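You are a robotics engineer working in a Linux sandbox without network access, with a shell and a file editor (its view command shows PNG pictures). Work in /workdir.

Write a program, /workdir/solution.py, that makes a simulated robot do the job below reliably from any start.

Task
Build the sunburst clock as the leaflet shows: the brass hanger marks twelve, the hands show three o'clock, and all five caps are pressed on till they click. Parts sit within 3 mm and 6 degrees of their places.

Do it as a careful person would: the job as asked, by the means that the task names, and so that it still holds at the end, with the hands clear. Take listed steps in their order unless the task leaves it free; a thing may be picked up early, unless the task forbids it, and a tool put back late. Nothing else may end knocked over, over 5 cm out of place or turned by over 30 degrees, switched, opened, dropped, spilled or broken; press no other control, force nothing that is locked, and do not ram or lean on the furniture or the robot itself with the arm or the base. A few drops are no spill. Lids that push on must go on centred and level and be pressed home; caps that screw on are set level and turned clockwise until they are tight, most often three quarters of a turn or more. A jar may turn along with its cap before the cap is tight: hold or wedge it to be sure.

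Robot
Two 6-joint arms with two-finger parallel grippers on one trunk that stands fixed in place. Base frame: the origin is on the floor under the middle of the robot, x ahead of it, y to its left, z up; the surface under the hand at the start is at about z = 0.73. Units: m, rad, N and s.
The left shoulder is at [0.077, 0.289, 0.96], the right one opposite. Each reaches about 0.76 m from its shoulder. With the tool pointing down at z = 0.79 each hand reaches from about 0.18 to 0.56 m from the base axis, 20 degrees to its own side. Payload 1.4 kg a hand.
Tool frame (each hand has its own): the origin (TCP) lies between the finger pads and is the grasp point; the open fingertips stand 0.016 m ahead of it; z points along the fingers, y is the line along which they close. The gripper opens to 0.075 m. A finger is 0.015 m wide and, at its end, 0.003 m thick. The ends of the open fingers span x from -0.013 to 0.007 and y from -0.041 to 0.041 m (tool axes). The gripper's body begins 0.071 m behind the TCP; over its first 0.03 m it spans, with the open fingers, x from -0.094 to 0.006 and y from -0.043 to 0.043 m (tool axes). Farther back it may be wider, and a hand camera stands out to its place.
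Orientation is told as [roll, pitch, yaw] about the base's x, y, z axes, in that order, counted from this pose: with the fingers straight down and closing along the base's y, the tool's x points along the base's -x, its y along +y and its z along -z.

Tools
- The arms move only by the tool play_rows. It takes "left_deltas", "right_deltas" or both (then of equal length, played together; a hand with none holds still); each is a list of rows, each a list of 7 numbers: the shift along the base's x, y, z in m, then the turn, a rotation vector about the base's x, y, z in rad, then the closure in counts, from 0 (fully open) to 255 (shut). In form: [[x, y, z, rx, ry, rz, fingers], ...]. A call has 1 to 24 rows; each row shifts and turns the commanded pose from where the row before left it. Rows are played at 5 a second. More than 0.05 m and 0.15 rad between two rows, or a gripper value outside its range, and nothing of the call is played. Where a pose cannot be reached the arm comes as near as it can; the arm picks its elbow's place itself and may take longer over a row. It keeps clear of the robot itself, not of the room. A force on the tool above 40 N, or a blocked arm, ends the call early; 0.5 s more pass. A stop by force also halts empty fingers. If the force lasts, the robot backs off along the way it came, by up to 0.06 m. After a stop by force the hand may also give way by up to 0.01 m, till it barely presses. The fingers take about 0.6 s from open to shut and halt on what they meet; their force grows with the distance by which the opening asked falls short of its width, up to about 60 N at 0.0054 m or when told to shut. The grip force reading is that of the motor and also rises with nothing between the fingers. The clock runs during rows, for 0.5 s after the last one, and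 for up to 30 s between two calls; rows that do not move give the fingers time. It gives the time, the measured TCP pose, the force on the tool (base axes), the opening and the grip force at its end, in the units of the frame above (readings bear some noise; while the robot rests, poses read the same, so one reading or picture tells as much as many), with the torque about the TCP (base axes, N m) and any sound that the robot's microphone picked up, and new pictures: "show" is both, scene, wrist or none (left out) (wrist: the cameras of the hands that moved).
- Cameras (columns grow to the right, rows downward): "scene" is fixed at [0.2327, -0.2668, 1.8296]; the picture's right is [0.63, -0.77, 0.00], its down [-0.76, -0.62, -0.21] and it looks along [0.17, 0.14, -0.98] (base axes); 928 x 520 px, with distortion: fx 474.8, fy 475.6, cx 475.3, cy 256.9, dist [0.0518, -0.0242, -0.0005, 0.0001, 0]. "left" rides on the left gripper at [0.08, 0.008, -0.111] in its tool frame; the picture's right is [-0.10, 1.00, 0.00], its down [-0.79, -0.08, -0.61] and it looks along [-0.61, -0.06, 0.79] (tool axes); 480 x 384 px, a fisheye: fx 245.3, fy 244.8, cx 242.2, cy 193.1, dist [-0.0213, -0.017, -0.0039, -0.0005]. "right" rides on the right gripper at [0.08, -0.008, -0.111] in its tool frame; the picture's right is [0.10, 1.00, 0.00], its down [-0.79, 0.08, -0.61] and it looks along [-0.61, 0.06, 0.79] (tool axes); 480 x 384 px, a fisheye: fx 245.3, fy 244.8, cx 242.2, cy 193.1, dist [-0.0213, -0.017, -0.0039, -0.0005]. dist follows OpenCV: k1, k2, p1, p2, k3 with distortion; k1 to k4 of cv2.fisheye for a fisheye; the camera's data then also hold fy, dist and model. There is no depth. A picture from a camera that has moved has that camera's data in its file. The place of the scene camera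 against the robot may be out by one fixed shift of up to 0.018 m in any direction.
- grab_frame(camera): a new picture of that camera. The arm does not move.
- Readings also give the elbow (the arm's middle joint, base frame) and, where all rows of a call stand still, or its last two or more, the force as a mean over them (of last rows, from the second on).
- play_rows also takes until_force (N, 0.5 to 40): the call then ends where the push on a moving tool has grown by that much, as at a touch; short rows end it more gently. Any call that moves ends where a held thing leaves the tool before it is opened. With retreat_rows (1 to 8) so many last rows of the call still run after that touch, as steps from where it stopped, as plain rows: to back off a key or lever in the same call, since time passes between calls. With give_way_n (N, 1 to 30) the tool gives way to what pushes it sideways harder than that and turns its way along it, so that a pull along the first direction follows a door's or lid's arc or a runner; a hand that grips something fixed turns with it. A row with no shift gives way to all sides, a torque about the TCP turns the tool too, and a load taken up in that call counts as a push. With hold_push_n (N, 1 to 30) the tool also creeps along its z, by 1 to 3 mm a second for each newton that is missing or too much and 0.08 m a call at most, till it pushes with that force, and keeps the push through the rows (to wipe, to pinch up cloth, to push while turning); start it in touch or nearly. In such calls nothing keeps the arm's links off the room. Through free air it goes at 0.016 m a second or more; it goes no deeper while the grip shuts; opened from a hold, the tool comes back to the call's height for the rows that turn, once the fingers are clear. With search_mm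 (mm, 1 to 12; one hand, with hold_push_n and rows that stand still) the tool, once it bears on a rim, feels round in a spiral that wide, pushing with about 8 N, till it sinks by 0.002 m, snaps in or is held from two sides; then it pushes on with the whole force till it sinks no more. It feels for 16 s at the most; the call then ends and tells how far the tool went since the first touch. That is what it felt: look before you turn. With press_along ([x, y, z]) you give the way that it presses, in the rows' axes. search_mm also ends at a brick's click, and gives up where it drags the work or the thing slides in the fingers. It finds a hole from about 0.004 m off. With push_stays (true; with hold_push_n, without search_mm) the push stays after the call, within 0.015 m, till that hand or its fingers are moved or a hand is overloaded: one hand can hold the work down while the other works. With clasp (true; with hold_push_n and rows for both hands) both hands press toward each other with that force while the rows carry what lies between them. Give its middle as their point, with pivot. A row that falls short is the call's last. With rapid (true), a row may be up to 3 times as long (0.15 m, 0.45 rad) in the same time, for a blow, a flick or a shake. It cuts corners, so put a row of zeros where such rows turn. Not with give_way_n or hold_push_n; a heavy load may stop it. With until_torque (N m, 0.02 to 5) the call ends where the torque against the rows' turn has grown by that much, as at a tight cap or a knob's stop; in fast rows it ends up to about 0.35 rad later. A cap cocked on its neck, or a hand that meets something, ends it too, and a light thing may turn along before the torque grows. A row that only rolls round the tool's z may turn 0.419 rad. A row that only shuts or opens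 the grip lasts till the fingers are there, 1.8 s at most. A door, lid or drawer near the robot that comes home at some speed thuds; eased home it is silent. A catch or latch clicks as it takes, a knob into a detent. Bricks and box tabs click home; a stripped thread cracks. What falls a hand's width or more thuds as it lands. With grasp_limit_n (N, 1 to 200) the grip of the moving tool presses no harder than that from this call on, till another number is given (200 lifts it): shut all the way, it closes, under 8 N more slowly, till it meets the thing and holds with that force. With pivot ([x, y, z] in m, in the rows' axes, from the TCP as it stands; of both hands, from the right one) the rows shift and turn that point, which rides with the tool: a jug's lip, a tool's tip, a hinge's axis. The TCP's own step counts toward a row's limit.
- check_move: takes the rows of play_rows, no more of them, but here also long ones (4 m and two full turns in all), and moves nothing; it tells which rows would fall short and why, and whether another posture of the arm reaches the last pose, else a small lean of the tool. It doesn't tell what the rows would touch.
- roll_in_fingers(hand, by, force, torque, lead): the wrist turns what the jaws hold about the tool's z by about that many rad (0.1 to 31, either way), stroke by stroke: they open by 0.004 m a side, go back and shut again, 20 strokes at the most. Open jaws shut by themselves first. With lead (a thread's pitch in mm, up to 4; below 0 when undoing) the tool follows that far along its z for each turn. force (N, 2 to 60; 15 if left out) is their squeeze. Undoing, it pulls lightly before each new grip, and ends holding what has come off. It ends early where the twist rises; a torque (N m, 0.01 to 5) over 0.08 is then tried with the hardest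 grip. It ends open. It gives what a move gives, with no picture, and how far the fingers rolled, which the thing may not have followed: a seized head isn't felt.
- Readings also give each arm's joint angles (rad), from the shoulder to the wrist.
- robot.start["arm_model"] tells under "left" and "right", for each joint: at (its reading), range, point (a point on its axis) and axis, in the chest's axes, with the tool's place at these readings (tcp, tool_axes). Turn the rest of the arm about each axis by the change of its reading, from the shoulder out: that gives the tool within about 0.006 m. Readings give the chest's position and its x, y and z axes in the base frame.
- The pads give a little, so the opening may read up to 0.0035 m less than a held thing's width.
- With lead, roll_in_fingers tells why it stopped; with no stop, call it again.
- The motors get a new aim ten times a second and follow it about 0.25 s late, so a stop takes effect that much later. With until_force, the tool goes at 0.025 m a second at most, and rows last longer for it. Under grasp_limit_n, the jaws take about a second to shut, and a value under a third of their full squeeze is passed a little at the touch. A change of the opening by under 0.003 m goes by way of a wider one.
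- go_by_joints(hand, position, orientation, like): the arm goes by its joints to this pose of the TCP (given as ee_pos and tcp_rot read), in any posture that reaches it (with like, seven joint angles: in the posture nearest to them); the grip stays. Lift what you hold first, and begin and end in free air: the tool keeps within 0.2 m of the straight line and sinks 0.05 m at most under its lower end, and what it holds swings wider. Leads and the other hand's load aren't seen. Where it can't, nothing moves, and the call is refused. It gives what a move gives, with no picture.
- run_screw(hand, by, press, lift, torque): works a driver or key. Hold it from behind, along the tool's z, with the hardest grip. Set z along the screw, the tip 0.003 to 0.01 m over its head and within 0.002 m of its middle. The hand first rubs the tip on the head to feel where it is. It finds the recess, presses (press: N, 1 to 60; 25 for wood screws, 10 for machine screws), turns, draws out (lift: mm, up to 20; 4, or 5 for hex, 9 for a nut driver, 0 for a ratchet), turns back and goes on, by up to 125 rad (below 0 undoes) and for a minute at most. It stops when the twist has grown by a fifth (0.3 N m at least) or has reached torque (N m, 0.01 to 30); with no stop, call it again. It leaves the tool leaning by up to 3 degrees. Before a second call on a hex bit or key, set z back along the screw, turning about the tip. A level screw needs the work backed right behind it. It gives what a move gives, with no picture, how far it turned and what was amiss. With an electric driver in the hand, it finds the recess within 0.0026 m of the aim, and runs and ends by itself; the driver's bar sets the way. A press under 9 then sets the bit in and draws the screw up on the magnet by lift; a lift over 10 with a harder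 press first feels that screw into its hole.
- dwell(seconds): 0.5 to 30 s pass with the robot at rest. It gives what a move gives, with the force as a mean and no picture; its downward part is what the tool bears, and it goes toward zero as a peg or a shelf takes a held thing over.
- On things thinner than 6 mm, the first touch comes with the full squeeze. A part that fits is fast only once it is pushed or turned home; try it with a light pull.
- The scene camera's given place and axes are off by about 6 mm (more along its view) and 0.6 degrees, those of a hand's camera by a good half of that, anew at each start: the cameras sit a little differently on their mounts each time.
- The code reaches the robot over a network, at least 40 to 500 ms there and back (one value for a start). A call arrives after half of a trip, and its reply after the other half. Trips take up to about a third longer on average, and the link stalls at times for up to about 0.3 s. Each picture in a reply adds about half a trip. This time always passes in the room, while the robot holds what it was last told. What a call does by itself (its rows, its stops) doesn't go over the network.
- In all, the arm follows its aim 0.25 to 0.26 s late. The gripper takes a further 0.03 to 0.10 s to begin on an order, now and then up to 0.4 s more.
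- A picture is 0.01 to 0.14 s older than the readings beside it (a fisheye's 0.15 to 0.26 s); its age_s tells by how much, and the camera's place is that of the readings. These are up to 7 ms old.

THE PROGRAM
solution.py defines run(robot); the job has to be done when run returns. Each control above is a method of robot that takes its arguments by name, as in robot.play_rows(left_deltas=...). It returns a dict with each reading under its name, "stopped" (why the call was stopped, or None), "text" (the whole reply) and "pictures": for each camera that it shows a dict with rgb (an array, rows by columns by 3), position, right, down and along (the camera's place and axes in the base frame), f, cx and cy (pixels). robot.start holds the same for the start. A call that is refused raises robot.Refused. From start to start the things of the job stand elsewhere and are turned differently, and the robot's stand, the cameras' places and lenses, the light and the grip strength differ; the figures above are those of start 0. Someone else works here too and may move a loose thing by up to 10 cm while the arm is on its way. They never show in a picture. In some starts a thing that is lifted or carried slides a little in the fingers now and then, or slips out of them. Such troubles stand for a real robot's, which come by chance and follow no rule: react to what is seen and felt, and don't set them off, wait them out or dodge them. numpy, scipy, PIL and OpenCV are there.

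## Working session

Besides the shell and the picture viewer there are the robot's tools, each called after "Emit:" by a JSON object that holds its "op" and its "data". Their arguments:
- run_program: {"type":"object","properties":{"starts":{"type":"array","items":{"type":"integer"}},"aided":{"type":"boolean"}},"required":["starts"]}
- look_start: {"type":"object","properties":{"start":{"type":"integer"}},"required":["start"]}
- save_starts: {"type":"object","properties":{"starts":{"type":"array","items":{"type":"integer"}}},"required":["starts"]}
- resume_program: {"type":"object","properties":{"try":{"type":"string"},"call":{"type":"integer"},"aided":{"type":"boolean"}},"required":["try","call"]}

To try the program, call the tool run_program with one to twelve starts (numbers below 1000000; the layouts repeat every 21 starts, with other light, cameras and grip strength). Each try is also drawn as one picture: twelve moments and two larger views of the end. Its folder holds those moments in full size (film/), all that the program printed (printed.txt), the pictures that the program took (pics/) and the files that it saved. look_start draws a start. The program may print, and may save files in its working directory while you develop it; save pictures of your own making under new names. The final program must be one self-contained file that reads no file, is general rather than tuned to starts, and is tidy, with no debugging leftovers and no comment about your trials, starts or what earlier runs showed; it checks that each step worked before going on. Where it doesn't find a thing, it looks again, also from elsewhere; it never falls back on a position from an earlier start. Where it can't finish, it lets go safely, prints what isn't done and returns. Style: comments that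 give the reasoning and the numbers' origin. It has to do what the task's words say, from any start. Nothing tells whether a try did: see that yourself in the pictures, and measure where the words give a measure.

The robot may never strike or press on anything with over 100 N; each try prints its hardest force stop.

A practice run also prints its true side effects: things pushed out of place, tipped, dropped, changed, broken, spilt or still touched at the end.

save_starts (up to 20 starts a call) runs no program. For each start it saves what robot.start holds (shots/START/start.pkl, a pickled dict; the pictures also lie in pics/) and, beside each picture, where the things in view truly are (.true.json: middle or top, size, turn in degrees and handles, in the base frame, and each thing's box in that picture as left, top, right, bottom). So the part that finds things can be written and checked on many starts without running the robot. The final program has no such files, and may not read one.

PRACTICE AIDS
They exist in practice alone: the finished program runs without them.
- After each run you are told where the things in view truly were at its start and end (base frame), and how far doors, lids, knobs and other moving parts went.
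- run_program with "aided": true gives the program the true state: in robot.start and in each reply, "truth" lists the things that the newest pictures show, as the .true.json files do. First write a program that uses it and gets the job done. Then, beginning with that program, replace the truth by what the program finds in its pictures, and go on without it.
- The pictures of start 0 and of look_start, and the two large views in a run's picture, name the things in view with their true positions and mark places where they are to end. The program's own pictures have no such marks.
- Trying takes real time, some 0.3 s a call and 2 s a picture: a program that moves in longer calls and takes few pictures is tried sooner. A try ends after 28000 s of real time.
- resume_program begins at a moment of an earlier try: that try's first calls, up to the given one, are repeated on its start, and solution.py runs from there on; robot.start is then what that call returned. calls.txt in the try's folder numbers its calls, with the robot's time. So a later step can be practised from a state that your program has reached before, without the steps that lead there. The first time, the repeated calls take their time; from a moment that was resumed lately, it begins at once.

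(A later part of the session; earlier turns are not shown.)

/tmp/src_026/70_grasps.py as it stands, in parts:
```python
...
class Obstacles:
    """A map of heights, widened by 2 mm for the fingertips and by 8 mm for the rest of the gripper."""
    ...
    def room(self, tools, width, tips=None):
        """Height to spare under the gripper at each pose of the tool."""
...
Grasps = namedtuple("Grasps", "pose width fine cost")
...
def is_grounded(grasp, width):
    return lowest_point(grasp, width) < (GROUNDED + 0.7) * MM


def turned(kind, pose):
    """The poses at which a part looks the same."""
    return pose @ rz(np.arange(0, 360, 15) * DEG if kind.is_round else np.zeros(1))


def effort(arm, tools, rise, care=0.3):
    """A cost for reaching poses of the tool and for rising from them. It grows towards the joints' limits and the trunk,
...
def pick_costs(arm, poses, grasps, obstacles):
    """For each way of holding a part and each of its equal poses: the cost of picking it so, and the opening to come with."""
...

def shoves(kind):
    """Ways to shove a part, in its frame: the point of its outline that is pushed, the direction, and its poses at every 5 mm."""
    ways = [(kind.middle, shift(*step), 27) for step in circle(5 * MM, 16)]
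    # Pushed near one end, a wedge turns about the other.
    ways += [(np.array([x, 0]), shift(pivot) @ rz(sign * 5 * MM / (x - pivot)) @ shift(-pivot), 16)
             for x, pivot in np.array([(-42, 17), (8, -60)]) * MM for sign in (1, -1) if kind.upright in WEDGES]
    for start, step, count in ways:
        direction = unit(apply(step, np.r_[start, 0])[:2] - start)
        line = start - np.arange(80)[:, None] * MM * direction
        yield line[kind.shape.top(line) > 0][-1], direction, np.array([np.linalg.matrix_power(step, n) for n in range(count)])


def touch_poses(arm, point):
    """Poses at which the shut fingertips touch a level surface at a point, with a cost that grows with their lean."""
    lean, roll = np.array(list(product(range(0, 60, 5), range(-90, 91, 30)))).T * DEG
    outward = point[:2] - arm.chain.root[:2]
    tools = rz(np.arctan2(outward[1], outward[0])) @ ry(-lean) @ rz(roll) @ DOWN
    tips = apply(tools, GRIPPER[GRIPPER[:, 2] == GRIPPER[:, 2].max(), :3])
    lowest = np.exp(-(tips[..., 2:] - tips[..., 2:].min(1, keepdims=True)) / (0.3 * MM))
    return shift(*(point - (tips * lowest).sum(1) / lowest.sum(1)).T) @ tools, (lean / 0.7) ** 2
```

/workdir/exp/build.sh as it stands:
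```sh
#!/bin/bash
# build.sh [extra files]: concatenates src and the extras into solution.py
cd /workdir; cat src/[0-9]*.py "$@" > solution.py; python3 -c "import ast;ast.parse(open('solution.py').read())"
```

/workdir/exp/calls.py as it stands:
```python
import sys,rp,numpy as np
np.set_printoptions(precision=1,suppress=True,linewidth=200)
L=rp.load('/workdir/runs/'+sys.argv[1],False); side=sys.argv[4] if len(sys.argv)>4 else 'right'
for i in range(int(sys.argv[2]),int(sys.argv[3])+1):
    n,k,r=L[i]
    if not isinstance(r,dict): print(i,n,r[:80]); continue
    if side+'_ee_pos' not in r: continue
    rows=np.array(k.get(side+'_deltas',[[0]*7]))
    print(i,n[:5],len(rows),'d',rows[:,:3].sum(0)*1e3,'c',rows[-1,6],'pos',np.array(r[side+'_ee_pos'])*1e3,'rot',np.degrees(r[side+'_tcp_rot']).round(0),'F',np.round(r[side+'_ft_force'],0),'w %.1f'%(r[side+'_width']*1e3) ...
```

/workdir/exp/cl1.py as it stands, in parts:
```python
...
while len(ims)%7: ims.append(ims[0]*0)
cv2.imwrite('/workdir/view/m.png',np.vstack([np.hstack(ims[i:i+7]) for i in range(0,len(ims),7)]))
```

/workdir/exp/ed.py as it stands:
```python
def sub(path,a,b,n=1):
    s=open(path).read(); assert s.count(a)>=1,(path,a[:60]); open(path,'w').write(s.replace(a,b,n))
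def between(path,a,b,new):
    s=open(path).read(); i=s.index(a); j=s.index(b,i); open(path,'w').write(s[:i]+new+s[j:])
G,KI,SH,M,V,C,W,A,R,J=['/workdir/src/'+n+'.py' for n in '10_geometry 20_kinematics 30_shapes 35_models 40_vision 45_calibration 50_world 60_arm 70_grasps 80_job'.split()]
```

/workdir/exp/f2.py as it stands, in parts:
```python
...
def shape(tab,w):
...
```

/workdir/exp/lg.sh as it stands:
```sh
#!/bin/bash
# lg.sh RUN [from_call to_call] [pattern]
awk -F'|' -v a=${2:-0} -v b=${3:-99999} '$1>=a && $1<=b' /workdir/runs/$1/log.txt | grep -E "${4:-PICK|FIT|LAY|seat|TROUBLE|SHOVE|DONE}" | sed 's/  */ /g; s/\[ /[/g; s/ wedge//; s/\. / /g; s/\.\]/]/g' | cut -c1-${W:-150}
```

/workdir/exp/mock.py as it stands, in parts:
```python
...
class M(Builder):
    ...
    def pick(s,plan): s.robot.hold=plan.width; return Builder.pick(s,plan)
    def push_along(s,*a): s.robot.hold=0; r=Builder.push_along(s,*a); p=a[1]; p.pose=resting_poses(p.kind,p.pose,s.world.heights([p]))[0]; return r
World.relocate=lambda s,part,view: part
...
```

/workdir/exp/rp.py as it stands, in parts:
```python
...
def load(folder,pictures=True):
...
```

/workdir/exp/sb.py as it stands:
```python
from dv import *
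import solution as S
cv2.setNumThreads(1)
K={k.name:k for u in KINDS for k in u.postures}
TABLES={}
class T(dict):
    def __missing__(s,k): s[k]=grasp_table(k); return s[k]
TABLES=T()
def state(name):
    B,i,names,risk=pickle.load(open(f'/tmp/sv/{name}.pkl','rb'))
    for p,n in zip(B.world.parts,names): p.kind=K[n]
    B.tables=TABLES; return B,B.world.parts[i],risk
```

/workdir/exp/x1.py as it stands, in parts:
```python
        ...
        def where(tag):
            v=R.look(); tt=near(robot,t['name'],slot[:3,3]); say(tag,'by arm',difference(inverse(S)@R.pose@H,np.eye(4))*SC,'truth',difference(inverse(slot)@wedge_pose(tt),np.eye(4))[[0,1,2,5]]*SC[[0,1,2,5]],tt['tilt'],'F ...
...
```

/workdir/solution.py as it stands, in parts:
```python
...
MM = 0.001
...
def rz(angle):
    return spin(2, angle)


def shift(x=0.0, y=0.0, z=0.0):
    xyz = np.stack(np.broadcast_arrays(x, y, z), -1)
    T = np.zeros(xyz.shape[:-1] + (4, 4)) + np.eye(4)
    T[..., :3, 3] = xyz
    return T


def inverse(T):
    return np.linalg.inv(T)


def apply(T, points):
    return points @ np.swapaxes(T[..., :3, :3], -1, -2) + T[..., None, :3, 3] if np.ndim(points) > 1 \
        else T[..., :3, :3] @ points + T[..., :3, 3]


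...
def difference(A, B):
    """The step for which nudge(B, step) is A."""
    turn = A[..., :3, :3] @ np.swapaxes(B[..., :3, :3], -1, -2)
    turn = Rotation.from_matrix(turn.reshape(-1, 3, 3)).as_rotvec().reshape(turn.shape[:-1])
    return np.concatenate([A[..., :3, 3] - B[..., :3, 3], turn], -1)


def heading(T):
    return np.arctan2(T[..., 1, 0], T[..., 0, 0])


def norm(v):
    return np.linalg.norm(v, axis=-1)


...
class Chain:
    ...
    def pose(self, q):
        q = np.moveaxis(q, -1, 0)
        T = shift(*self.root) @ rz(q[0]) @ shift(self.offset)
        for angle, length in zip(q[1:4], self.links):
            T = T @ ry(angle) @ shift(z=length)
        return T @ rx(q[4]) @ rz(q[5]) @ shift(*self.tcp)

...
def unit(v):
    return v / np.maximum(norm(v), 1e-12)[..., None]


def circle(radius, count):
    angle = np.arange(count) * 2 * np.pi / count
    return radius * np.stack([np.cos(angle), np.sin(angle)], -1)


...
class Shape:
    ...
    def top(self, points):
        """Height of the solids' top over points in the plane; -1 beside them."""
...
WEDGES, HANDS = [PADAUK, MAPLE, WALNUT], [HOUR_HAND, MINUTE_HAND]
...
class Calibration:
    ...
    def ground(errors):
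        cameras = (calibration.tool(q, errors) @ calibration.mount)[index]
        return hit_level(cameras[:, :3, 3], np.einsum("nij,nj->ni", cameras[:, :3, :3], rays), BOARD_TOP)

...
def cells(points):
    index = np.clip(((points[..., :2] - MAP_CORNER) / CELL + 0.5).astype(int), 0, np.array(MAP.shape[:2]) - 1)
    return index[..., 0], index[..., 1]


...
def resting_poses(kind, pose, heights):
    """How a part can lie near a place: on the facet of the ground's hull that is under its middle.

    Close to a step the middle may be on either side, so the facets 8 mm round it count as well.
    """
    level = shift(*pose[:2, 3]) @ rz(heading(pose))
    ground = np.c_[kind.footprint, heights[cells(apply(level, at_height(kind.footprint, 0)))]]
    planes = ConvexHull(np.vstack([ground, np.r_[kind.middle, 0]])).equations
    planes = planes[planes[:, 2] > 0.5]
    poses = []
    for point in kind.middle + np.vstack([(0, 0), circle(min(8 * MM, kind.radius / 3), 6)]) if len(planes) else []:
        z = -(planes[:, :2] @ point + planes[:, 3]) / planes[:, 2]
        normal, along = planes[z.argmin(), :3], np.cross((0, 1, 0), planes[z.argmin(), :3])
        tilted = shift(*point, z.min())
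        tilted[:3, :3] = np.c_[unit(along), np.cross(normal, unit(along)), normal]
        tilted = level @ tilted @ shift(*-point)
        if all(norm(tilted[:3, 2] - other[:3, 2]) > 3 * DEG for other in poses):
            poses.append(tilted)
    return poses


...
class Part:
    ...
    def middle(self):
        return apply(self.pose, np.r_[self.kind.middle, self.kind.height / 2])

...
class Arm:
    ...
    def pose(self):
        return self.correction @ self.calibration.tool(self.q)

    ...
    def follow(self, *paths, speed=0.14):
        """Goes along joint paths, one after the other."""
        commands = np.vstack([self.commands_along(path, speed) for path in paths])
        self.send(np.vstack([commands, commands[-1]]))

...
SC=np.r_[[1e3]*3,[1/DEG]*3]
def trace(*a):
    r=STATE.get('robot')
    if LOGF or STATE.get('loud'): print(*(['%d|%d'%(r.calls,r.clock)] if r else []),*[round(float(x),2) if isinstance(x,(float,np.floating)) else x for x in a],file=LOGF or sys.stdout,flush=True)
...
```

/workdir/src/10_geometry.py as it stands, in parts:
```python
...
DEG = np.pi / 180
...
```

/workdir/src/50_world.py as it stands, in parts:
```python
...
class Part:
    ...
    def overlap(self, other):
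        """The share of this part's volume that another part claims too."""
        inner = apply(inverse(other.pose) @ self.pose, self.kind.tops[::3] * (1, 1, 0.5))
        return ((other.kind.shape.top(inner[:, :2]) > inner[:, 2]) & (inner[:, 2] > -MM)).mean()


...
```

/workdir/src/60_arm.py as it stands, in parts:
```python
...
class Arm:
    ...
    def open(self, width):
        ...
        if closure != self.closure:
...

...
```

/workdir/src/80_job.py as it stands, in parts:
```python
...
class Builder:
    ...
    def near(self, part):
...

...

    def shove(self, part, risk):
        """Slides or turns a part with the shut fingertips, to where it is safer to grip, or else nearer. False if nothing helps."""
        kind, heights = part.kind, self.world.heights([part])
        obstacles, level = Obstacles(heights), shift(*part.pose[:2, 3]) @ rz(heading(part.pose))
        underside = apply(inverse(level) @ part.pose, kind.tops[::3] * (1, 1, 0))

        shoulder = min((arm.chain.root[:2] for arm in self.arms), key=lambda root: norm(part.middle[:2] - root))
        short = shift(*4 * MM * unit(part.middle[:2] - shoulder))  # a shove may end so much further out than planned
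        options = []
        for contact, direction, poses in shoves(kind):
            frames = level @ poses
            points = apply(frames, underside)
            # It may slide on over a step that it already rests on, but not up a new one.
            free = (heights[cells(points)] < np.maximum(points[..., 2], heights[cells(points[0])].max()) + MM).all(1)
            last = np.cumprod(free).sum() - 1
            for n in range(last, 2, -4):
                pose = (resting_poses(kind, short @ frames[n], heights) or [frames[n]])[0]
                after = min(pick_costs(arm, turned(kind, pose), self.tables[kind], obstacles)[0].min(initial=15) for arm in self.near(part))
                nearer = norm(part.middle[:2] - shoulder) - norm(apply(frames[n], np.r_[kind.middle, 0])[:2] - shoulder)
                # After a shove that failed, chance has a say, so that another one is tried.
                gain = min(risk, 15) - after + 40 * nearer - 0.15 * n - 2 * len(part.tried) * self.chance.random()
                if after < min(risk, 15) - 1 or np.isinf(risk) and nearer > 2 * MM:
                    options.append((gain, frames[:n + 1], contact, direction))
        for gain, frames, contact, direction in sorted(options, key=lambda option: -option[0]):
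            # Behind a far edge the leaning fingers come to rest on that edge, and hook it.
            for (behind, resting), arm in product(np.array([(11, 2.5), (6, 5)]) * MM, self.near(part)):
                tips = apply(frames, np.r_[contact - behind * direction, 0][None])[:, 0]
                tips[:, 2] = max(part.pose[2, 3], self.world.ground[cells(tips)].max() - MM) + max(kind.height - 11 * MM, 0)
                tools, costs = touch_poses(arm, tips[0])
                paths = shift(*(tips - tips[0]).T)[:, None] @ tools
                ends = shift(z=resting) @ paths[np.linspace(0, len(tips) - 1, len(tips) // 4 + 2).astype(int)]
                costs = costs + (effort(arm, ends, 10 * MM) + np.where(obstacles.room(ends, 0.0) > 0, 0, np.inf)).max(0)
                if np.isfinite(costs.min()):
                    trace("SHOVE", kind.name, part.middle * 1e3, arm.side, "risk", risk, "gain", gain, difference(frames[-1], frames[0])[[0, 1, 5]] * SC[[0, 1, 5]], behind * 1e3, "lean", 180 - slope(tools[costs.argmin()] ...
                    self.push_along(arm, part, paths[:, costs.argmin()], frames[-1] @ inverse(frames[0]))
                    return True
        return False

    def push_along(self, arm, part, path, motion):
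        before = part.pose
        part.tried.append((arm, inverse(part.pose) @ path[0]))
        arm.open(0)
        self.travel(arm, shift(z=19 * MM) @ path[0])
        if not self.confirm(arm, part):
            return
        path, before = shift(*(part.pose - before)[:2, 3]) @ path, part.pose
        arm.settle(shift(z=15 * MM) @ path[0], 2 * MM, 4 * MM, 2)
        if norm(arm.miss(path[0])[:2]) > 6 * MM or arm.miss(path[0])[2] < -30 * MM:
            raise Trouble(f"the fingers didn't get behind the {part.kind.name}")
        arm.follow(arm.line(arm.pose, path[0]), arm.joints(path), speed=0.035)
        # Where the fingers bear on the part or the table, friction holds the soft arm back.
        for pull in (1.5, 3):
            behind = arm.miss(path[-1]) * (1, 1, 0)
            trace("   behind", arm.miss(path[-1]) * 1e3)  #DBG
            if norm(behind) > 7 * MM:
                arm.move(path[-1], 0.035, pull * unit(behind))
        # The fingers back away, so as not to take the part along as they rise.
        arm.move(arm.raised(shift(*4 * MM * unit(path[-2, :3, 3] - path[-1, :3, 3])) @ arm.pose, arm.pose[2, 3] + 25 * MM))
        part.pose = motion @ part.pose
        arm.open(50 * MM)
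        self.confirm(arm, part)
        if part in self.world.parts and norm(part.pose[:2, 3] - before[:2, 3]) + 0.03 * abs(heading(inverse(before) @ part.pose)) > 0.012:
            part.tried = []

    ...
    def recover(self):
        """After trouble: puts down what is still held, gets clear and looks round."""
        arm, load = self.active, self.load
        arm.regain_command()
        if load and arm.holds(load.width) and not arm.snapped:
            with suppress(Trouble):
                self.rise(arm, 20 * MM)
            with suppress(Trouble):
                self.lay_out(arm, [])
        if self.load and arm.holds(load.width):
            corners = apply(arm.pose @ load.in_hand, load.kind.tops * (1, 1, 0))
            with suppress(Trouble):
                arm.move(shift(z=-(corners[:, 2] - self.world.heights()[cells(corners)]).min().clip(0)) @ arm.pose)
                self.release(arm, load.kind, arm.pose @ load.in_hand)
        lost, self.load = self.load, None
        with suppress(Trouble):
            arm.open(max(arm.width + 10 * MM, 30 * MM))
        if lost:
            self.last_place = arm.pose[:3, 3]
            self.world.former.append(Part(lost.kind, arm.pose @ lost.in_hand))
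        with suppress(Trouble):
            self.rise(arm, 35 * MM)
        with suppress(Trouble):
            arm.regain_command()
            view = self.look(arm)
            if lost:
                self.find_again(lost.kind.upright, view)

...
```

```bash
cd /workdir; cp solution.py /tmp/old_solution.py; cp -r src /tmp/src_027; PYTHONPATH=exp python3 - <<'E'
from ed import *
between(R,'def shoves(kind):','def touch_poses(','''# A part's level frames at every 5 mm of a shove, the point of its outline that is pushed, and the direction, in its frame.
Slide = namedtuple("Slide", "frames contact direction is_turn")


def slides(kind, pose, heights, stride):
    """The ways in which there is room to shove a part, with lengths that are so many steps apart."""
    level = shift(*pose[:2, 3]) @ rz(heading(pose))
    underside = apply(inverse(level) @ pose, kind.tops[::3] * (1, 1, 0))
    ways = [(kind.middle, shift(*step), False) for step in circle(5 * MM, 16)]
    # Pushed near one end, a wedge turns about the other.
    ways += [(np.array([x, 0]), shift(pivot) @ rz(sign * 5 * MM / (x - pivot)) @ shift(-pivot), True)
             for x, pivot in np.array([(-42, 17), (8, -60)]) * MM for sign in (1, -1) if kind.upright in WEDGES]
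    for start, step, is_turn in ways:
        direction = unit(apply(step, np.r_[start, 0])[:2] - start)
        line = start - np.arange(80)[:, None] * MM * direction
        frames = level @ np.array([np.linalg.matrix_power(step, n) for n in range(16 if is_turn else 27)])
        points = apply(frames, underside)
        # It may slide on over a step that it already rests on, but not up a new one.
        free = (heights[cells(points)] < np.maximum(points[..., 2], heights[cells(points[0])].max()) + MM).all(1)
        for count in range(np.cumprod(free).sum(), 3, -stride):
            yield Slide(frames[:count], line[kind.shape.top(line) > 0][-1], direction, is_turn)


''')
between(J,'    def shove(self, part, risk):','    def push_along(','''    def shove(self, part, risk):
        """Slides or turns a part with the shut fingertips, to where it is safer to grip, or else nearer. False if nothing helps.
        A wedge may have to be both slid and turned; then the first of the two is done."""
        kind, heights = part.kind, self.world.heights([part])
        obstacles, table = Obstacles(heights), self.tables[kind]
        easy = Grasps(*(column[(table.cost < 2.5) & is_grounded(table.pose, table.width)] for column in table))
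        shoulder = min((arm.chain.root[:2] for arm in self.arms), key=lambda root: norm(part.middle[:2] - root))
        short = shift(*4 * MM * unit(part.middle[:2] - shoulder))  # a shove may end so much further out than planned

        def end(slide, error):
            return (resting_poses(kind, error @ slide.frames[-1], heights) or [slide.frames[-1]])[0]

        singles = [[slide] for slide in slides(kind, part.pose, heights, 4)]
        pairs = [[first, second] for first in slides(kind, part.pose, heights, 6) if kind.upright in WEDGES
                 for second in slides(kind, end(first, np.eye(4)), heights, 6) if first.is_turn or second.is_turn]
        options = []
        for option in singles + pairs:
            poses, is_pair = turned(kind, end(option[-1], short)), len(option) > 1
            after = min(pick_costs(arm, poses, easy if is_pair else table, obstacles)[0].min(initial=15) for arm in self.near(part))
            nearer = norm(part.middle[:2] - shoulder) - norm(apply(option[-1].frames[-1], np.r_[kind.middle, 0])[:2] - shoulder)
            # After a shove that failed, chance has a say, so that another one is tried.
            price = sum(0.15 * len(slide.frames) for slide in option) + 1.5 * is_pair + 2 * len(part.tried) * self.chance.random()
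            if after < 4 if is_pair else after < min(risk, 15) - 1 or np.isinf(risk) and nearer > 2 * MM:
                # Where no safe grasp comes of it, more shoves will follow.
                options.append((after + price - 40 * nearer + 3 * (after > 5), option))
        for cost, option in sorted(options, key=lambda item: item[0]):
            pushes = [self.push_for(part, slide, obstacles) for slide in option]
            if all(pushes):
                trace("SHOVE", kind.name, part.middle * 1e3, pushes[0][0].side, "risk", risk, "cost", cost, *[difference(slide.frames[-1], slide.frames[0])[[0, 1, 5]] * SC[[0, 1, 5]] for slide in option])  #DBG
                self.push_along(part, *pushes[0], option[0].frames[-1] @ inverse(option[0].frames[0]))
                return True
        return False

    def push_for(self, part, slide, obstacles):
        """An arm that can make a shove, and the tool's path; None if neither can."""
        # Behind a far edge the leaning fingers come to rest on that edge, and hook it.
        for (behind, resting), arm in product(np.array([(11, 2.5), (6, 5)]) * MM, self.near(part)):
            tips = apply(slide.frames, np.r_[slide.contact - behind * slide.direction, 0][None])[:, 0]
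            tips[:, 2] = max(slide.frames[0, 2, 3], self.world.ground[cells(tips)].max() - MM) + max(part.kind.height - 11 * MM, 0)
            tools, costs = touch_poses(arm, tips[0])
            paths = shift(*(tips - tips[0]).T)[:, None] @ tools
            ends = shift(z=resting) @ paths[np.linspace(0, len(tips) - 1, len(tips) // 4 + 2).astype(int)]
            costs = costs + (effort(arm, ends, 10 * MM) + np.where(obstacles.room(ends, 0.0) > 0, 0, np.inf)).max(0)
            if np.isfinite(costs.min()):
                return arm, paths[:, costs.argmin()]
        return None

''')
sub(J,'def push_along(self, arm, part, path, motion):','def push_along(self, part, arm, path, motion):')
sub(R,"level = shift(*pose[:2, 3]) @ rz(heading(pose))\n    underside","level = shift(*pose[:3, 3]) @ rz(heading(pose))\n    underside")
sub('exp/mock.py','p=a[1]; p.pose=resting','p=a[0]; p.pose=resting')
E
grep -n "level = " src/70_grasps.py src/80_job.py /tmp/src_027/80_job.py
```

```text
src/70_grasps.py:181:    level = shift(*pose[:3, 3]) @ rz(heading(pose))
src/80_job.py:590:        is_level = arm.width < 8 * MM and abs(lowest_point(arm.pose, 0.0) - dial) < 2.6 * MM
/tmp/src_027/80_job.py:458:        obstacles, level = Obstacles(heights), shift(*part.pose[:2, 3]) @ rz(heading(part.pose))
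/tmp/src_027/80_job.py:581:        is_level = arm.width < 8 * MM and abs(lowest_point(arm.pose, 0.0) - dial) < 2.6 * MM
```

```bash
cd /workdir; exp/build.sh exp/dbg.py; cd exp; cat > t2.py <<'E'
import sys
if sys.argv[1]=='old':
    import importlib.util; spec=importlib.util.spec_from_file_location('solution','/tmp/old_solution.py'); S=importlib.util.module_from_spec(spec); sys.modules['solution']=S; spec.loader.exec_module(S)
from sb import *
V='-v' in sys.argv
S.trace=(lambda *a: print('   ',*[round(float(x),1) if isinstance(x,(float,np.floating)) else x for x in a])) if V else (lambda *a:0); np.set_printoptions(precision=0)
for name in [a for a in sys.argv[3:] if a[0]!='-']:
    out=[]; t=time.process_time()
    for seed in range(int(sys.argv[2])):
        B,part,risk=state(name); rng=np.random.default_rng(seed); B.chance=rng; part.tried=[]; h=B.world.heights([part]); seq=[]
        def push(*a):
            motion=a[-1]; goal=motion@part.pose; d=difference(goal,part.pose); mid=lambda T: apply(T,np.r_[part.kind.middle,0])
            l=norm(mid(goal)-mid(part.pose)); before=h[cells(apply(part.pose,part.kind.tops[::3]))].max()
            for k in range(30):
                m=shift(*mid(goal)); f=1/(1+k/8)
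                p=shift(*rng.normal(0,.003+.07*l,2)*f)@m@rz(rng.normal(0,4*DEG+.2*abs(d[5]))*f)@inverse(m)@goal
                if h[cells(apply(p,part.kind.tops[::3]))].max()<before+MM: break
            part.pose=resting_poses(part.kind,p,h)[0]
        B.push_along=push
        if seed: push(np.eye(4))
        for n in range(8):
            plan=B.plan(part,[]); seq.append('%.0f'%min(plan.risk,99))
            if plan.risk<=6 or not B.shove(part,plan.risk): break
        out.append('>'.join(seq))
    print(sys.argv[1],name,' | '.join(out),'cpu %.0f'%(time.process_time()-t),flush=True)
E
export OMP_NUM_THREADS=1; (python3 t2.py old 3 235_0561 235_0579 241_0166 243_0149 243_0369 239_0363 237_0123 236_0334) > /tmp/o.txt & (python3 t2.py new 1 235_0561 235_0579 241_0166 243_0149 237_0123 -v) ; wait; cat /tmp/o.txt
```

```text
    SHOVE walnut wedge [663. -19. 736.] right risk 13.8 cost 5.2 [ 4.  1. 15.] [-20.  -9.  21.]
    SHOVE walnut wedge [669. -17. 737.] right risk inf cost 3.2 [-20.  -8.  21.]
new 235_0561 14>99>3 cpu 16
    SHOVE walnut wedge [644. -53. 737.] right risk inf cost 7.6 [19.  6. 73.] [-21.  14.   0.]
    SHOVE walnut wedge [685. -42. 737.] right risk inf cost 2.2 [-28.  10.   0.]
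    SHOVE walnut wedge [656. -36. 740.] right risk inf cost 2.1 [ -6.  -3. -24.] [-129.   14.    0.]
    SHOVE walnut wedge [646. -37. 740.] right risk inf cost 1.9 [ -4.  -0. -15.] [-130.    7.    0.]
    SHOVE walnut wedge [638. -41. 740.] right risk inf cost 0.4 [-128.   22.    0.]
new 235_0579 99>99>99>99>99>1 cpu 39
    SHOVE padauk wedge [686.  25. 736.] right risk inf cost 4.0 [10.  8. 13.] [-51. 119.   0.]
    SHOVE padauk wedge [691.  32. 737.] right risk inf cost 1.7 [-43. 117.   0.]
new 241_0166 99>99>5 cpu 22
    SHOVE padauk wedge [ 664. -569.  736.] right risk inf cost 5.6 [37. 11. 38.] [-29.  41.   0.]
    SHOVE padauk wedge [ 693. -558.  737.] right risk 7.2 cost 3.5 [-6. -8. 34.]
new 243_0149 99>7>2 cpu 11
    SHOVE padauk wedge [ 663. -562.  736.] right risk inf cost 5.2 [25. 31.  0.] [-42.  47. -63.]
    SHOVE padauk wedge [ 682. -532.  737.] right risk inf cost 4.5 [  4.  -2. -15.] [-31.  55. -63.]
    SHOVE padauk wedge [ 689. -537.  737.] right risk inf cost 2.3 [-31.  36. -46.]
new 237_0123 99>99>99>1 cpu 20
old 235_0561 14>99>99>8 | 99>99>99>8 | 99>9 cpu 15
old 235_0579 99>99>99>8 | 99>99>10>8 | 99>99>9>8>3 cpu 13
old 241_0166 99>7>8>7>7>2 | 99>7 | 99>10>1 cpu 17
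old 243_0149 99>8 | 10>8>8>7>1 | 10>9>3 cpu 8
old 243_0369 10>7>2 | 9>6>4 | 11>6>2 cpu 13
old 239_0363 99>1 | 99>1 | 99>1 cpu 12
old 237_0123 99>9>6>2 | 99>7>2 | 99>9>6>6>1 cpu 10
old 236_0334 99>11>2 | 99>8>8>1 | 99>12>10>8>2 cpu 10
```

```bash
cd /workdir; PYTHONPATH=exp python3 - <<'E'
from ed import *
sub(R,"kind.tops[::3] * (1, 1, 0))\n    ways","kind.tops * (1, 1, 0))\n    # It may slide on over a step that it already rests on, but not up a new one, nor up one that it only seems to overlap.\n    step_top = min(heights[cells(apply(level, underside))].max(), pose[2, 3] + underside[:, 2].max() + 2 * MM)\n    ways")
between(R,"        # It may slide on over a step that it already rests on, but not up a new one.\n","            yield Slide(","""        overlap = (heights[cells(points)] > np.maximum(points[..., 2], step_top) + MM).sum(1)
        for count in range(np.cumprod(overlap <= overlap[0]).sum(), 3, -stride):
""")
E
exp/build.sh exp/dbg.py; cd exp; python3 - <<'E'
s=open('t2.py').read()
s=s.replace("before=h[cells(apply(part.pose,part.kind.tops[::3]))].max()","before=apply(part.pose,part.kind.tops*(1,1,0))[:,2].max()+2*MM")
s=s.replace("for k in range(30):","for k in range(200):").replace("if h[cells(apply(p,part.kind.tops[::3]))].max()<before+MM: break","if h[cells(apply(shift(*p[:2,3])@rz(heading(p)),part.kind.tops))].max()<before+MM: break\n            else: return")
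s=s.replace("f=1/(1+k/8)","f=1/(1+k/30)")
open('t2.py','w').write(s)
E
export OMP_NUM_THREADS=1; (python3 t2.py new 1  243_0149 237_0123 241_0166 236_0334 -v) > /tmp/o.txt & (python3 t2.py new 2 235_0561 235_0579 -v) ; wait; cat /tmp/o.txt
```

```text
    SHOVE walnut wedge [663. -19. 736.] right risk 13.8 cost 5.4 [ 4.  1. 15.] [-16.  -7.  17.]
    SHOVE walnut wedge [672. -16. 737.] right risk inf cost 2.2 [-19. -11.  21.]
    SHOVE walnut wedge [664. -17. 737.] right risk inf cost 5.2 [ 4.  1. 15.] [-20. -10.  21.]
    SHOVE walnut wedge [672. -14. 737.] right risk inf cost 2.2 [-19. -11.  21.]
new 235_0561 14>99>2 | 99>99>3 cpu 33
    SHOVE walnut wedge [644. -53. 737.] right risk inf cost 7.6 [19.  6. 73.] [-16.  11.   0.]
    SHOVE walnut wedge [679. -33. 737.] right risk 9.5 cost 1.8 [-23.  10.   0.]
    SHOVE walnut wedge [645. -51. 737.] right risk inf cost 7.3 [19.  7. 73.] [-20.   4.   0.]
    SHOVE walnut wedge [678. -32. 737.] right risk 9.1 cost 1.8 [-23.   9.   0.]
new 235_0579 99>9>2 | 99>9>2 cpu 27
    SHOVE padauk wedge [ 664. -569.  736.] right risk inf cost 5.6 [37. 11. 38.] [-29.  41.   0.]
    SHOVE padauk wedge [ 691. -561.  737.] right risk 7.1 cost 3.7 [-5. -7. 29.]
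new 243_0149 99>7>2 cpu 11
    SHOVE padauk wedge [ 663. -562.  736.] right risk inf cost 5.2 [25. 31.  0.] [-42.  47. -63.]
    SHOVE padauk wedge [ 678. -525.  737.] right risk inf cost 4.6 [  4.  -2. -15.] [-23.  32. -38.]
    SHOVE padauk wedge [ 686. -533.  737.] right risk inf cost 2.2 [-15.  45. -46.]
new 237_0123 99>99>99>1 cpu 22
    SHOVE padauk wedge [686.  25. 736.] right risk inf cost 4.9 [-15.  79.   0.] [-4. -4. 19.]
    SHOVE padauk wedge [663.  87. 737.] left risk 6.5 cost 2.8 [-16.  12.   0.]
    SHOVE padauk wedge [653.  99. 737.] left risk 6.4 cost 3.3 [20. 17. 25.] [-104.   78.    0.]
    SHOVE padauk wedge [661. 118. 737.] left risk 6.7 cost 0.4 [-101.   82.    0.]
new 241_0166 99>7>6>7>1 cpu 29
    SHOVE maple wedge [ 687. -549.  737.] right risk inf cost 5.3 [-30.  -4.  29.] [ 4.  2. 15.]
    SHOVE maple wedge [ 660. -549.  737.] right risk inf cost 3.5 [ 9.  5. 34.]
new 236_0334 99>99>2 cpu 13
```

```bash
cd /workdir/exp; export OMP_NUM_THREADS=1; cp ../solution.py /tmp/new_solution.py; (python3 t2.py new 2 235_0144 235_0643 237_0327 238_0396 239_0132 239_0363 > /tmp/o1.txt 2>&1 &) ; (python3 t2.py new 2 242_0149 242_0359 243_0369 243_0584 235_0711  > /tmp/o2.txt 2>&1 &) ; python3 - <<'E'
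import cv2,glob,numpy as np
im=cv2.imread('/workdir/runs/027_start234/film.png'); print(im.shape)
ims=[]
for s in [234]+list(range(236,246)):
    f=sorted(glob.glob(f'/workdir/runs/027_start{s}/film/*.png'))[-1]; a=cv2.imread(f)
    c=cv2.resize(a[130:250,280:430],None,fx=2.6,fy=2.6,interpolation=cv2.INTER_CUBIC); cv2.putText(c,str(s),(4,16),0,.6,(0,255,255),2); ims.append(c)
ims.append(ims[0]*0)
cv2.imwrite('/workdir/view/m.png',np.vstack([np.hstack(ims[i:i+4]) for i in range(0,12,4)]))
E
```

```text
(1000, 1280, 3)
```

View /workdir/view/m.png

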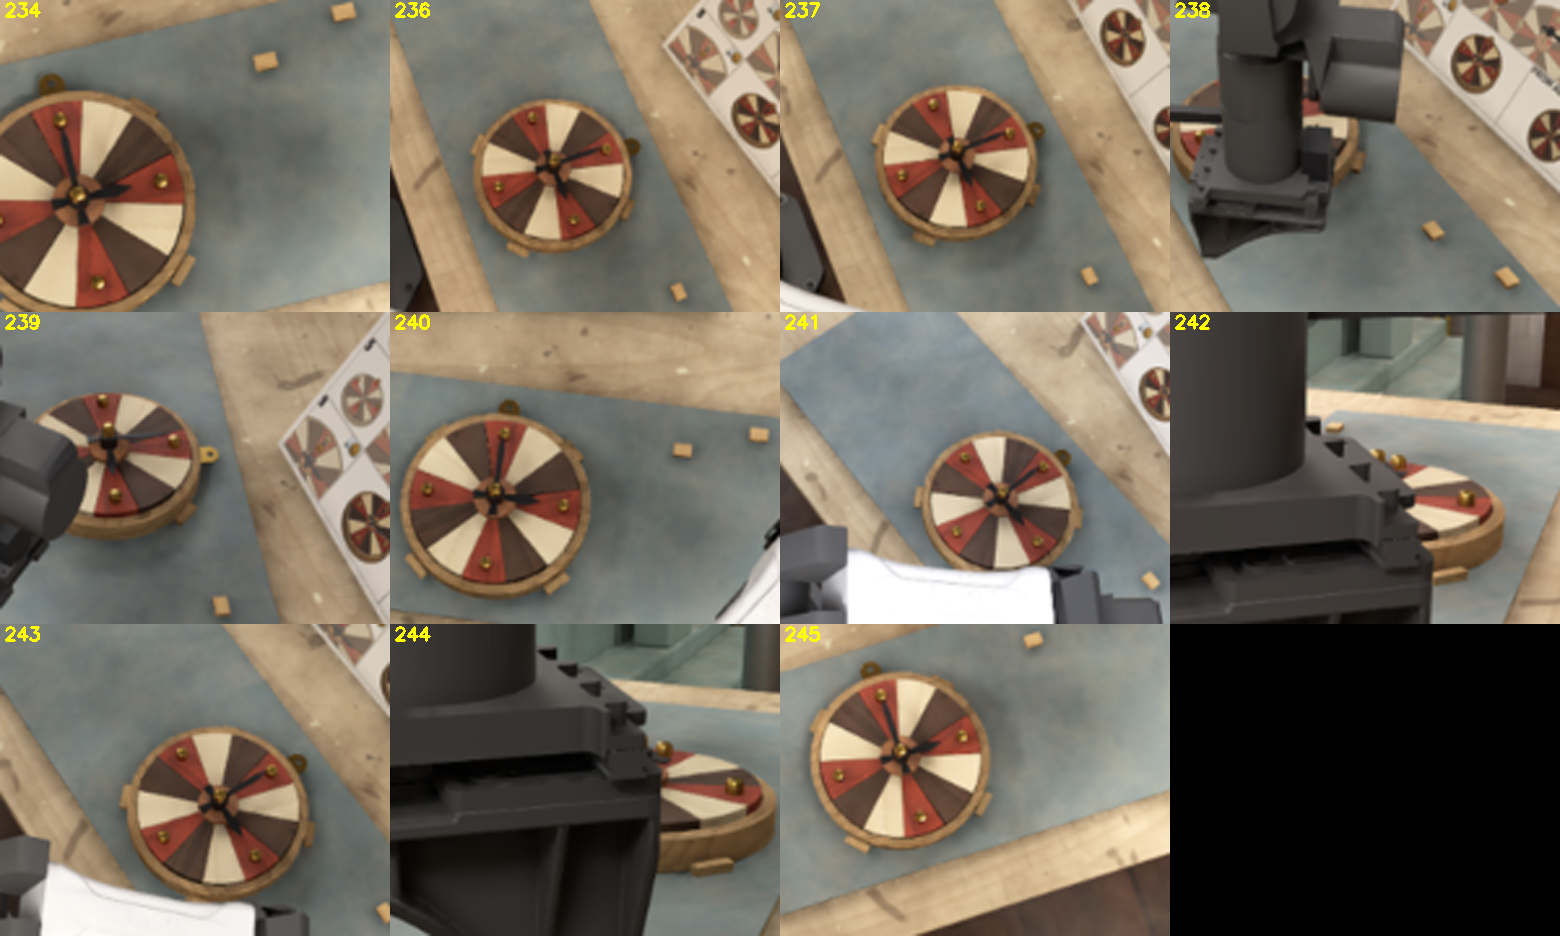

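```bash
cd /workdir/exp; python3 - <<'E'
import cv2,glob,numpy as np,rp,re
ims=[]
for s in (238,239,242,244):
    a=cv2.imread(f'/workdir/runs/027_start{s}/film.png'); ims.append(a[600:1000])
cv2.imwrite('/workdir/view/m.png',np.vstack(ims))
for s in range(234,246):
    L=rp.load(f'/workdir/runs/027_start{s}',False); h=[(i,str(r.get('heard'))) for i,(_,_,r) in enumerate(L) if isinstance(r,dict) and r.get('heard')]
    print(s,[(i,'/'.join(re.findall('snap|click|pop|thud|crack',t)) or t[:30]) for i,t in h])
E
```

```text
234 [(638, 'snap'), (679, 'snap'), (734, 'snap'), (781, 'snap'), (968, 'snap')]
235 []
236 [(647, 'snap'), (715, 'snap'), (785, 'snap'), (890, 'snap'), (1065, 'snap'), (1066, 'pop'), (1109, 'snap'), (1110, 'pop'), (1145, 'snap')]
237 [(652, 'snap'), (713, 'snap'), (748, 'snap'), (802, 'snap'), (975, 'snap')]
238 [(666, 'snap'), (722, 'snap'), (793, 'snap'), (840, 'snap'), (998, 'snap')]
239 [(656, 'snap'), (677, 'snap'), (714, 'snap'), (759, 'snap'), (910, 'snap')]
240 [(593, 'snap'), (637, 'snap'), (683, 'snap'), (747, 'snap'), (881, 'snap')]
241 [(632, 'snap'), (658, 'snap'), (721, 'snap'), (788, 'snap'), (979, 'snap')]
242 [(655, 'snap'), (714, 'snap'), (793, 'snap'), (841, 'snap'), (1004, 'snap')]
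243 [(686, 'snap'), (712, 'snap'), (759, 'snap'), (799, 'snap'), (980, 'snap')]
244 [(566, 'snap'), (606, 'snap'), (657, 'snap'), (721, 'snap'), (875, 'snap')]
245 [(533, 'snap'), (576, 'snap'), (621, 'snap'), (677, 'snap'), (864, 'snap')]
```

View /workdir/view/m.png

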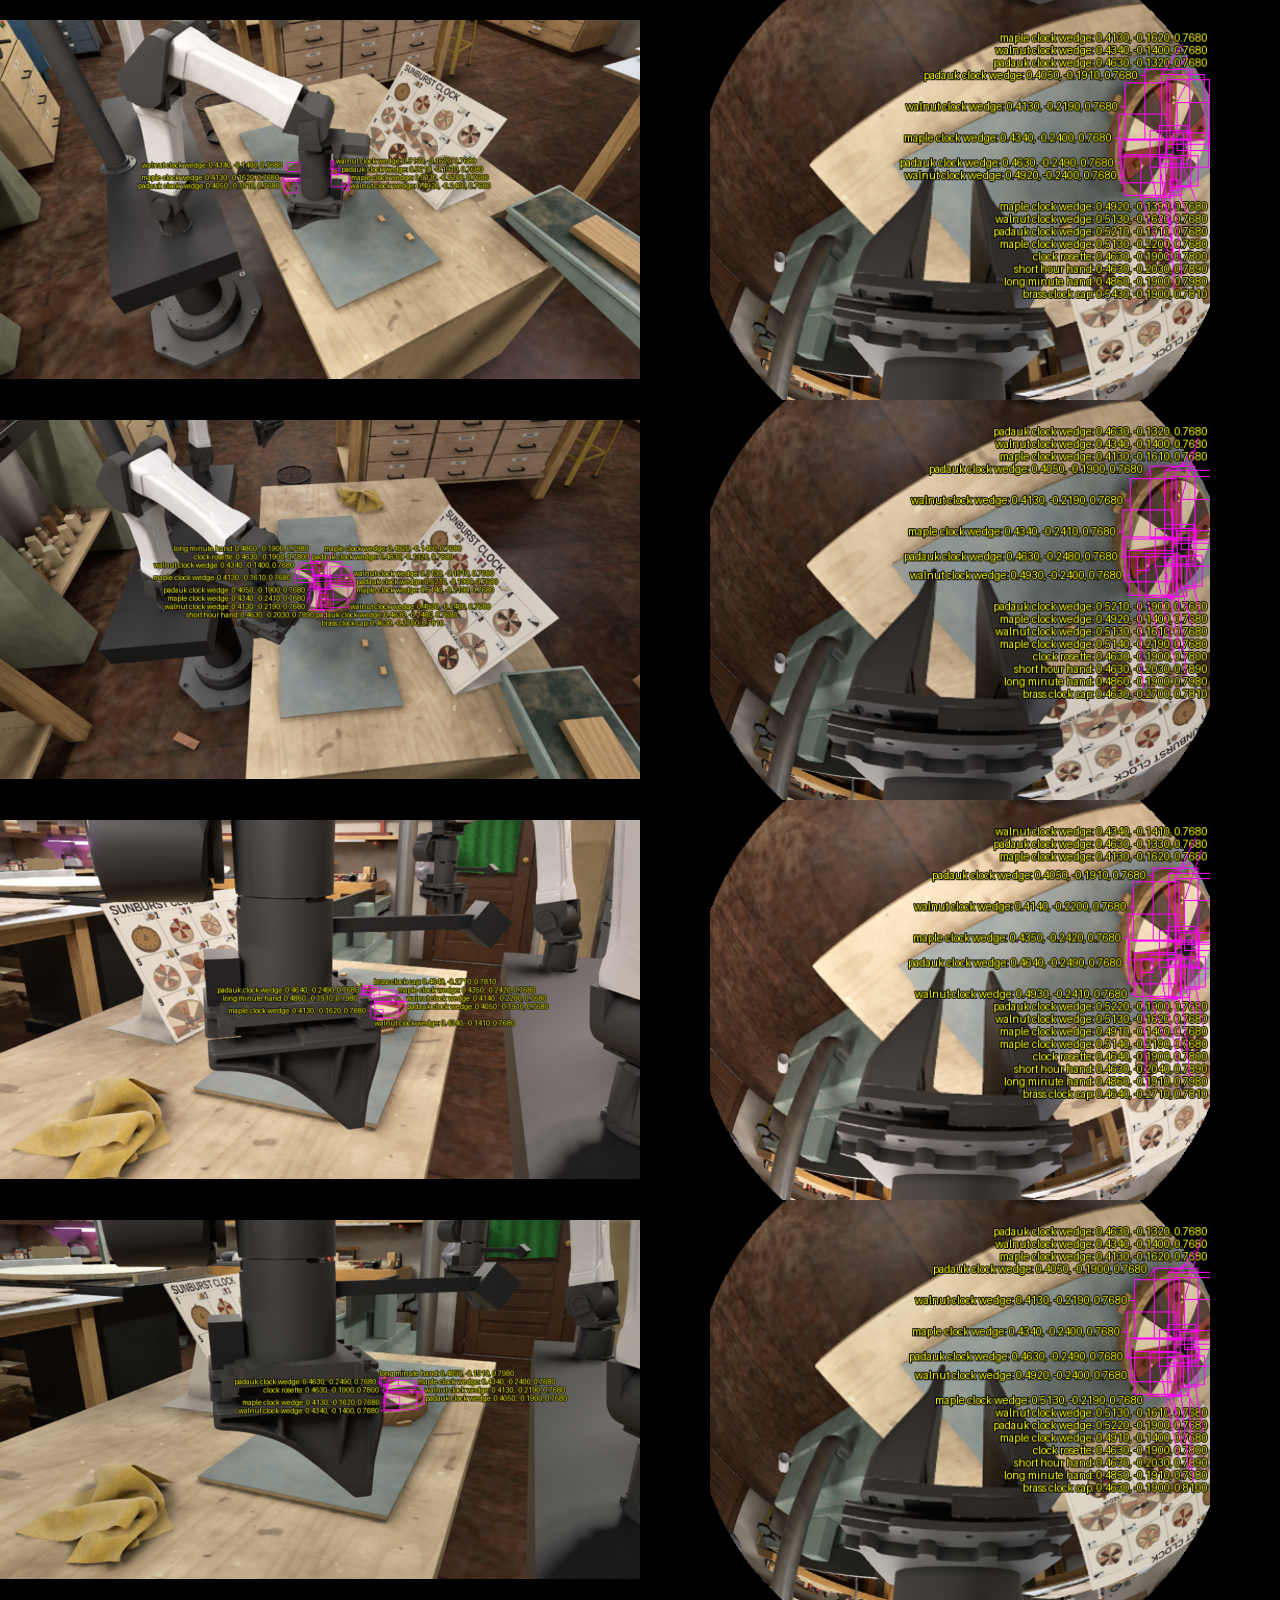

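```bash
cd /workdir; W=150 exp/lg.sh 027_start236 1048 1151 "PICK|LAY|FIT|DONE|TROUB|sunk|pressed|hover|gripped"; cd exp; OMP_NUM_THREADS=1 python3 calls.py 027_start236 1062 1070 | cut -c1-170; OMP_NUM_THREADS=1 python3 calls.py 027_start236 1106 1112 | cut -c1-170;  OMP_NUM_THREADS=1 python3 calls.py 027_start236 1142 1150 | cut -c1-170; python3 - <<'E'
import cv2,glob,numpy as np
ims=[]
for s in (238,239,242,244):
    f=sorted(glob.glob(f'/workdir/runs/027_start{s}/pics/*.png'),key=lambda n:int(n.split('/')[-1].split('_')[0]))[-1]; a=cv2.imread(f); cv2.putText(a,str(s),(4,16),0,.6,(0,255,255),2); ims.append(a)
cv2.imwrite('/workdir/view/m.png',np.vstack([np.hstack(ims[:2]),np.hstack(ims[2:])]))
E
cat /tmp/o1.txt /tmp/o2.txt
```

```text
1048|1938 pressed 15 [1.1 2.6 4.6] [1.4, -0.5, 17.5] False
1049|1939 pressed 20 [3.1 3.1 6.1] [0.7, -0.2, 21.7] False
1057|1953 hover [-0.2 0.2 -0.6 -0.5 -0.2 0 ]
1058|1956 try sunk -0.19 [1.7 -2.2 5.1 -0.9 -0.6 0 ] [1.9, -0.2, 1.6]
1063|1963 hover [-0 0.1 -0.2 -0.7 -0.4 0 ]
1064|1966 try sunk 1.0 [0.4 -0.5 3.9 -0.6 -0.3 0 ] [-4.2, -1.0, 0.3]
1065|1968 pressed 10 [1 2.2 4.9] [2.0, 0.6, 9.4] True
1080|1992 hover [0 0.8 0.2 -0.7 -0.2 -0.3]
1081|1995 try sunk -0.89 [-0 0.8 5.8 -0.9 -0.4 -0 ] [1.2, 0.0, 2.1]
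1087|2004 hover [-0.4 -0.4 -0.4 -0.4 -0.1 -0 ]
1088|2007 try sunk -1.01 [-0.1 0.1 5.9 0.2 0.1 0.2] [5.4, 1.2, 3.7]
1102|2030 hover [0.2 -0.7 -0 0.7 0 0.4]
1103|2032 try sunk 0.78 [0.2 -0.9 4.1 0.5 -0.2 0.2] [4.0, 0.1, 1.5]
1107|2037 hover [-0.3 0.5 -1.3 0.1 0.1 0.2]
1108|2040 try sunk 2.35 [-0.2 0.4 2.5 0.3 0.2 0.2] [-3.5, -2.1, -0.1]
1109|2041 pressed 10 [0.4 0.7 1.7] [2.5, 1.3, 12.4] True
1111|2045 LAY cap [380 -20 739] cost 1.78 onward 0.82 spare 49.66
1117|2056 PICK cap [378.8 -20.6 744.9] right cost 1.01 risk 0.61 direct fine lean 0.0 turn -30.0 z 3.2 w 13.0 27.0
1126|2076 gripped 13.9 [-0.4 0.7 -0.5]
1128|2078 FIT cap on the arbor 0.43
1133|2090 try sunk -0.91 [-0.1 -0.4 5.8 -0.5 0.4 0 ] [-3.8, -1.0, 1.7]
1143|2105 hover [-0.4 -0.2 -0.7 0.2 -0.2 -0.1]
1144|2108 try sunk 3.78 [-0.2 -0.1 1.1 0.4 -0.2 -0.2] [0.4, -1.0, 0.5]
1145|2110 pressed 10 [1 -1.1 2.5] [4.2, 0.9, 12.2] True
1149|2117 DONE cap on the arbor [0 0 0 0 0 75]
1062 play_ 7 d [ 0.3 -0.3  0. ] c 255.0 pos [ 461.6 -188.2  825. ] rot [ -3.   1. -74.] F [ 2. -1. -1.] w 14.0  
1064 play_ 7 d [-0.3  0.4 -8.8] c 255.0 pos [ 462.4 -188.   821.6] rot [ -3.   1. -74.] F [-4. -1.  0.] w 14.0  
1065 play_ 6 d [-19.6 -12.6 -32.6] c 255.0 pos [ 461.1 -190.2  816.6] rot [ -3.   0. -74.] F [2. 1. 9.] w 14.0 snap 
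1066 play_ 6 d [17.5 10.  34.6] c 255.0 pos [ 460.9 -189.3  818.6] rot [ -3.   0. -74.] F [-3. -1. -1.] w 14.0 pop 
1068 play_ 7 d [1.4 1.4 4.6] c 255.0 pos [ 461.  -188.8  822.7] rot [ -3.   0. -74.] F [ 3.  0. -0.] w 14.0  
1069 play_ 7 d [ 1.4 -2.7 -2.7] c 255.0 pos [ 462.6 -190.   821.6] rot [ -3.   1. -74.] F [4. 0. 0.] w 14.0  
1070 play_ 7 d [-0.6 -0.9 -0.7] c 255.0 pos [ 461.3 -190.5  820.9] rot [ -3.   1. -74.] F [-7. -1.  0.] w 14.0  
1106 play_ 7 d [-0.1  0.  -2. ] c 255.0 pos [ 462.  -190.7  821.8] rot [ -4.   1. -74.] F [6. 1. 1.] w 14.0  
1108 play_ 7 d [ 0.9 -0.3 -7.9] c 255.0 pos [ 462.3 -190.   818.7] rot [ -4.   1. -74.] F [-4. -2. -0.] w 14.0  
1109 play_ 6 d [-19.1 -13.1 -34.1] c 255.0 pos [ 461.9 -191.5  816.8] rot [ -4.   1. -74.] F [ 2.  1. 12.] w 14.0 snap 
1110 play_ 5 d [15.4 10.8 35. ] c 255.0 pos [ 462.2 -190.6  818.5] rot [ -4.   1. -74.] F [1. 1. 2.] w 14.0 pop 
1111 play_ 6 d [ 5.4  3.7 31.9] c 255.0 pos [ 461.4 -190.4  838.7] rot [ -4.   1. -74.] F [ 3.  1. -2.] w 14.0  
1112 play_ 18 d [-88.6 159.4 -79.5] c 255.0 pos [379.  -28.8 775.9] rot [ -4.   2. -44.] F [ 1. -0.  1.] w 14.0  
1142 play_ 7 d [-0.5 -0.3 -0.7] c 255.0 pos [ 464.5 -193.3  826.6] rot [  2.  -0. 106.] F [ 2. -0. -0.] w 13.9  
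1144 play_ 7 d [-0.5  1.2 -8.1] c 255.0 pos [ 464.3 -192.9  820.7] rot [  3.  -1. 106.] F [ 0. -1.  0.] w 13.9  
1145 play_ 6 d [-24.7   0.6 -34.1] c 255.0 pos [ 463.5 -192.4  818.3] rot [  3.  -1. 106.] F [ 4.  1. 12.] w 13.9 snap 
1146 play_ 6 d [21.3 -1.3 32.2] c 255.0 pos [ 464.3 -193.3  819.3] rot [  2.  -1. 106.] F [-0.  0.  1.] w 13.9  
1147 play_ 5 d [ 7.1  0.2 10.2] c 255.0 pos [ 464.7 -192.9  819.6] rot [  2.  -1. 106.] F [ 2.  1. -2.] w 13.9  
1148 play_ 1 d [0. 0. 0.] c 174.0 pos [ 465.3 -193.1  820.1] rot [  2.  -1. 106.] F [ 6.  2. -1.] w 23.9  
1149 play_ 6 d [ 0.   0.7 28.7] c 174.0 pos [ 463.3 -194.3  848.2] rot [  2.  -1. 106.] F [ 2.  1. -1.] w 23.9  
1150 play_ 24 d [-154.1 -249.    65.4] c 174.0 pos [ 317.3 -442.2  919.5] rot [  1.   2. -14.] F [ 6. -1.  0.] w 23.9  
new 235_0144 7>1 | 6>1 cpu 14
new 242_0149 9>3 | 8>2 cpu 9
new 242_0359 99>1 | 99>4 cpu 18
```

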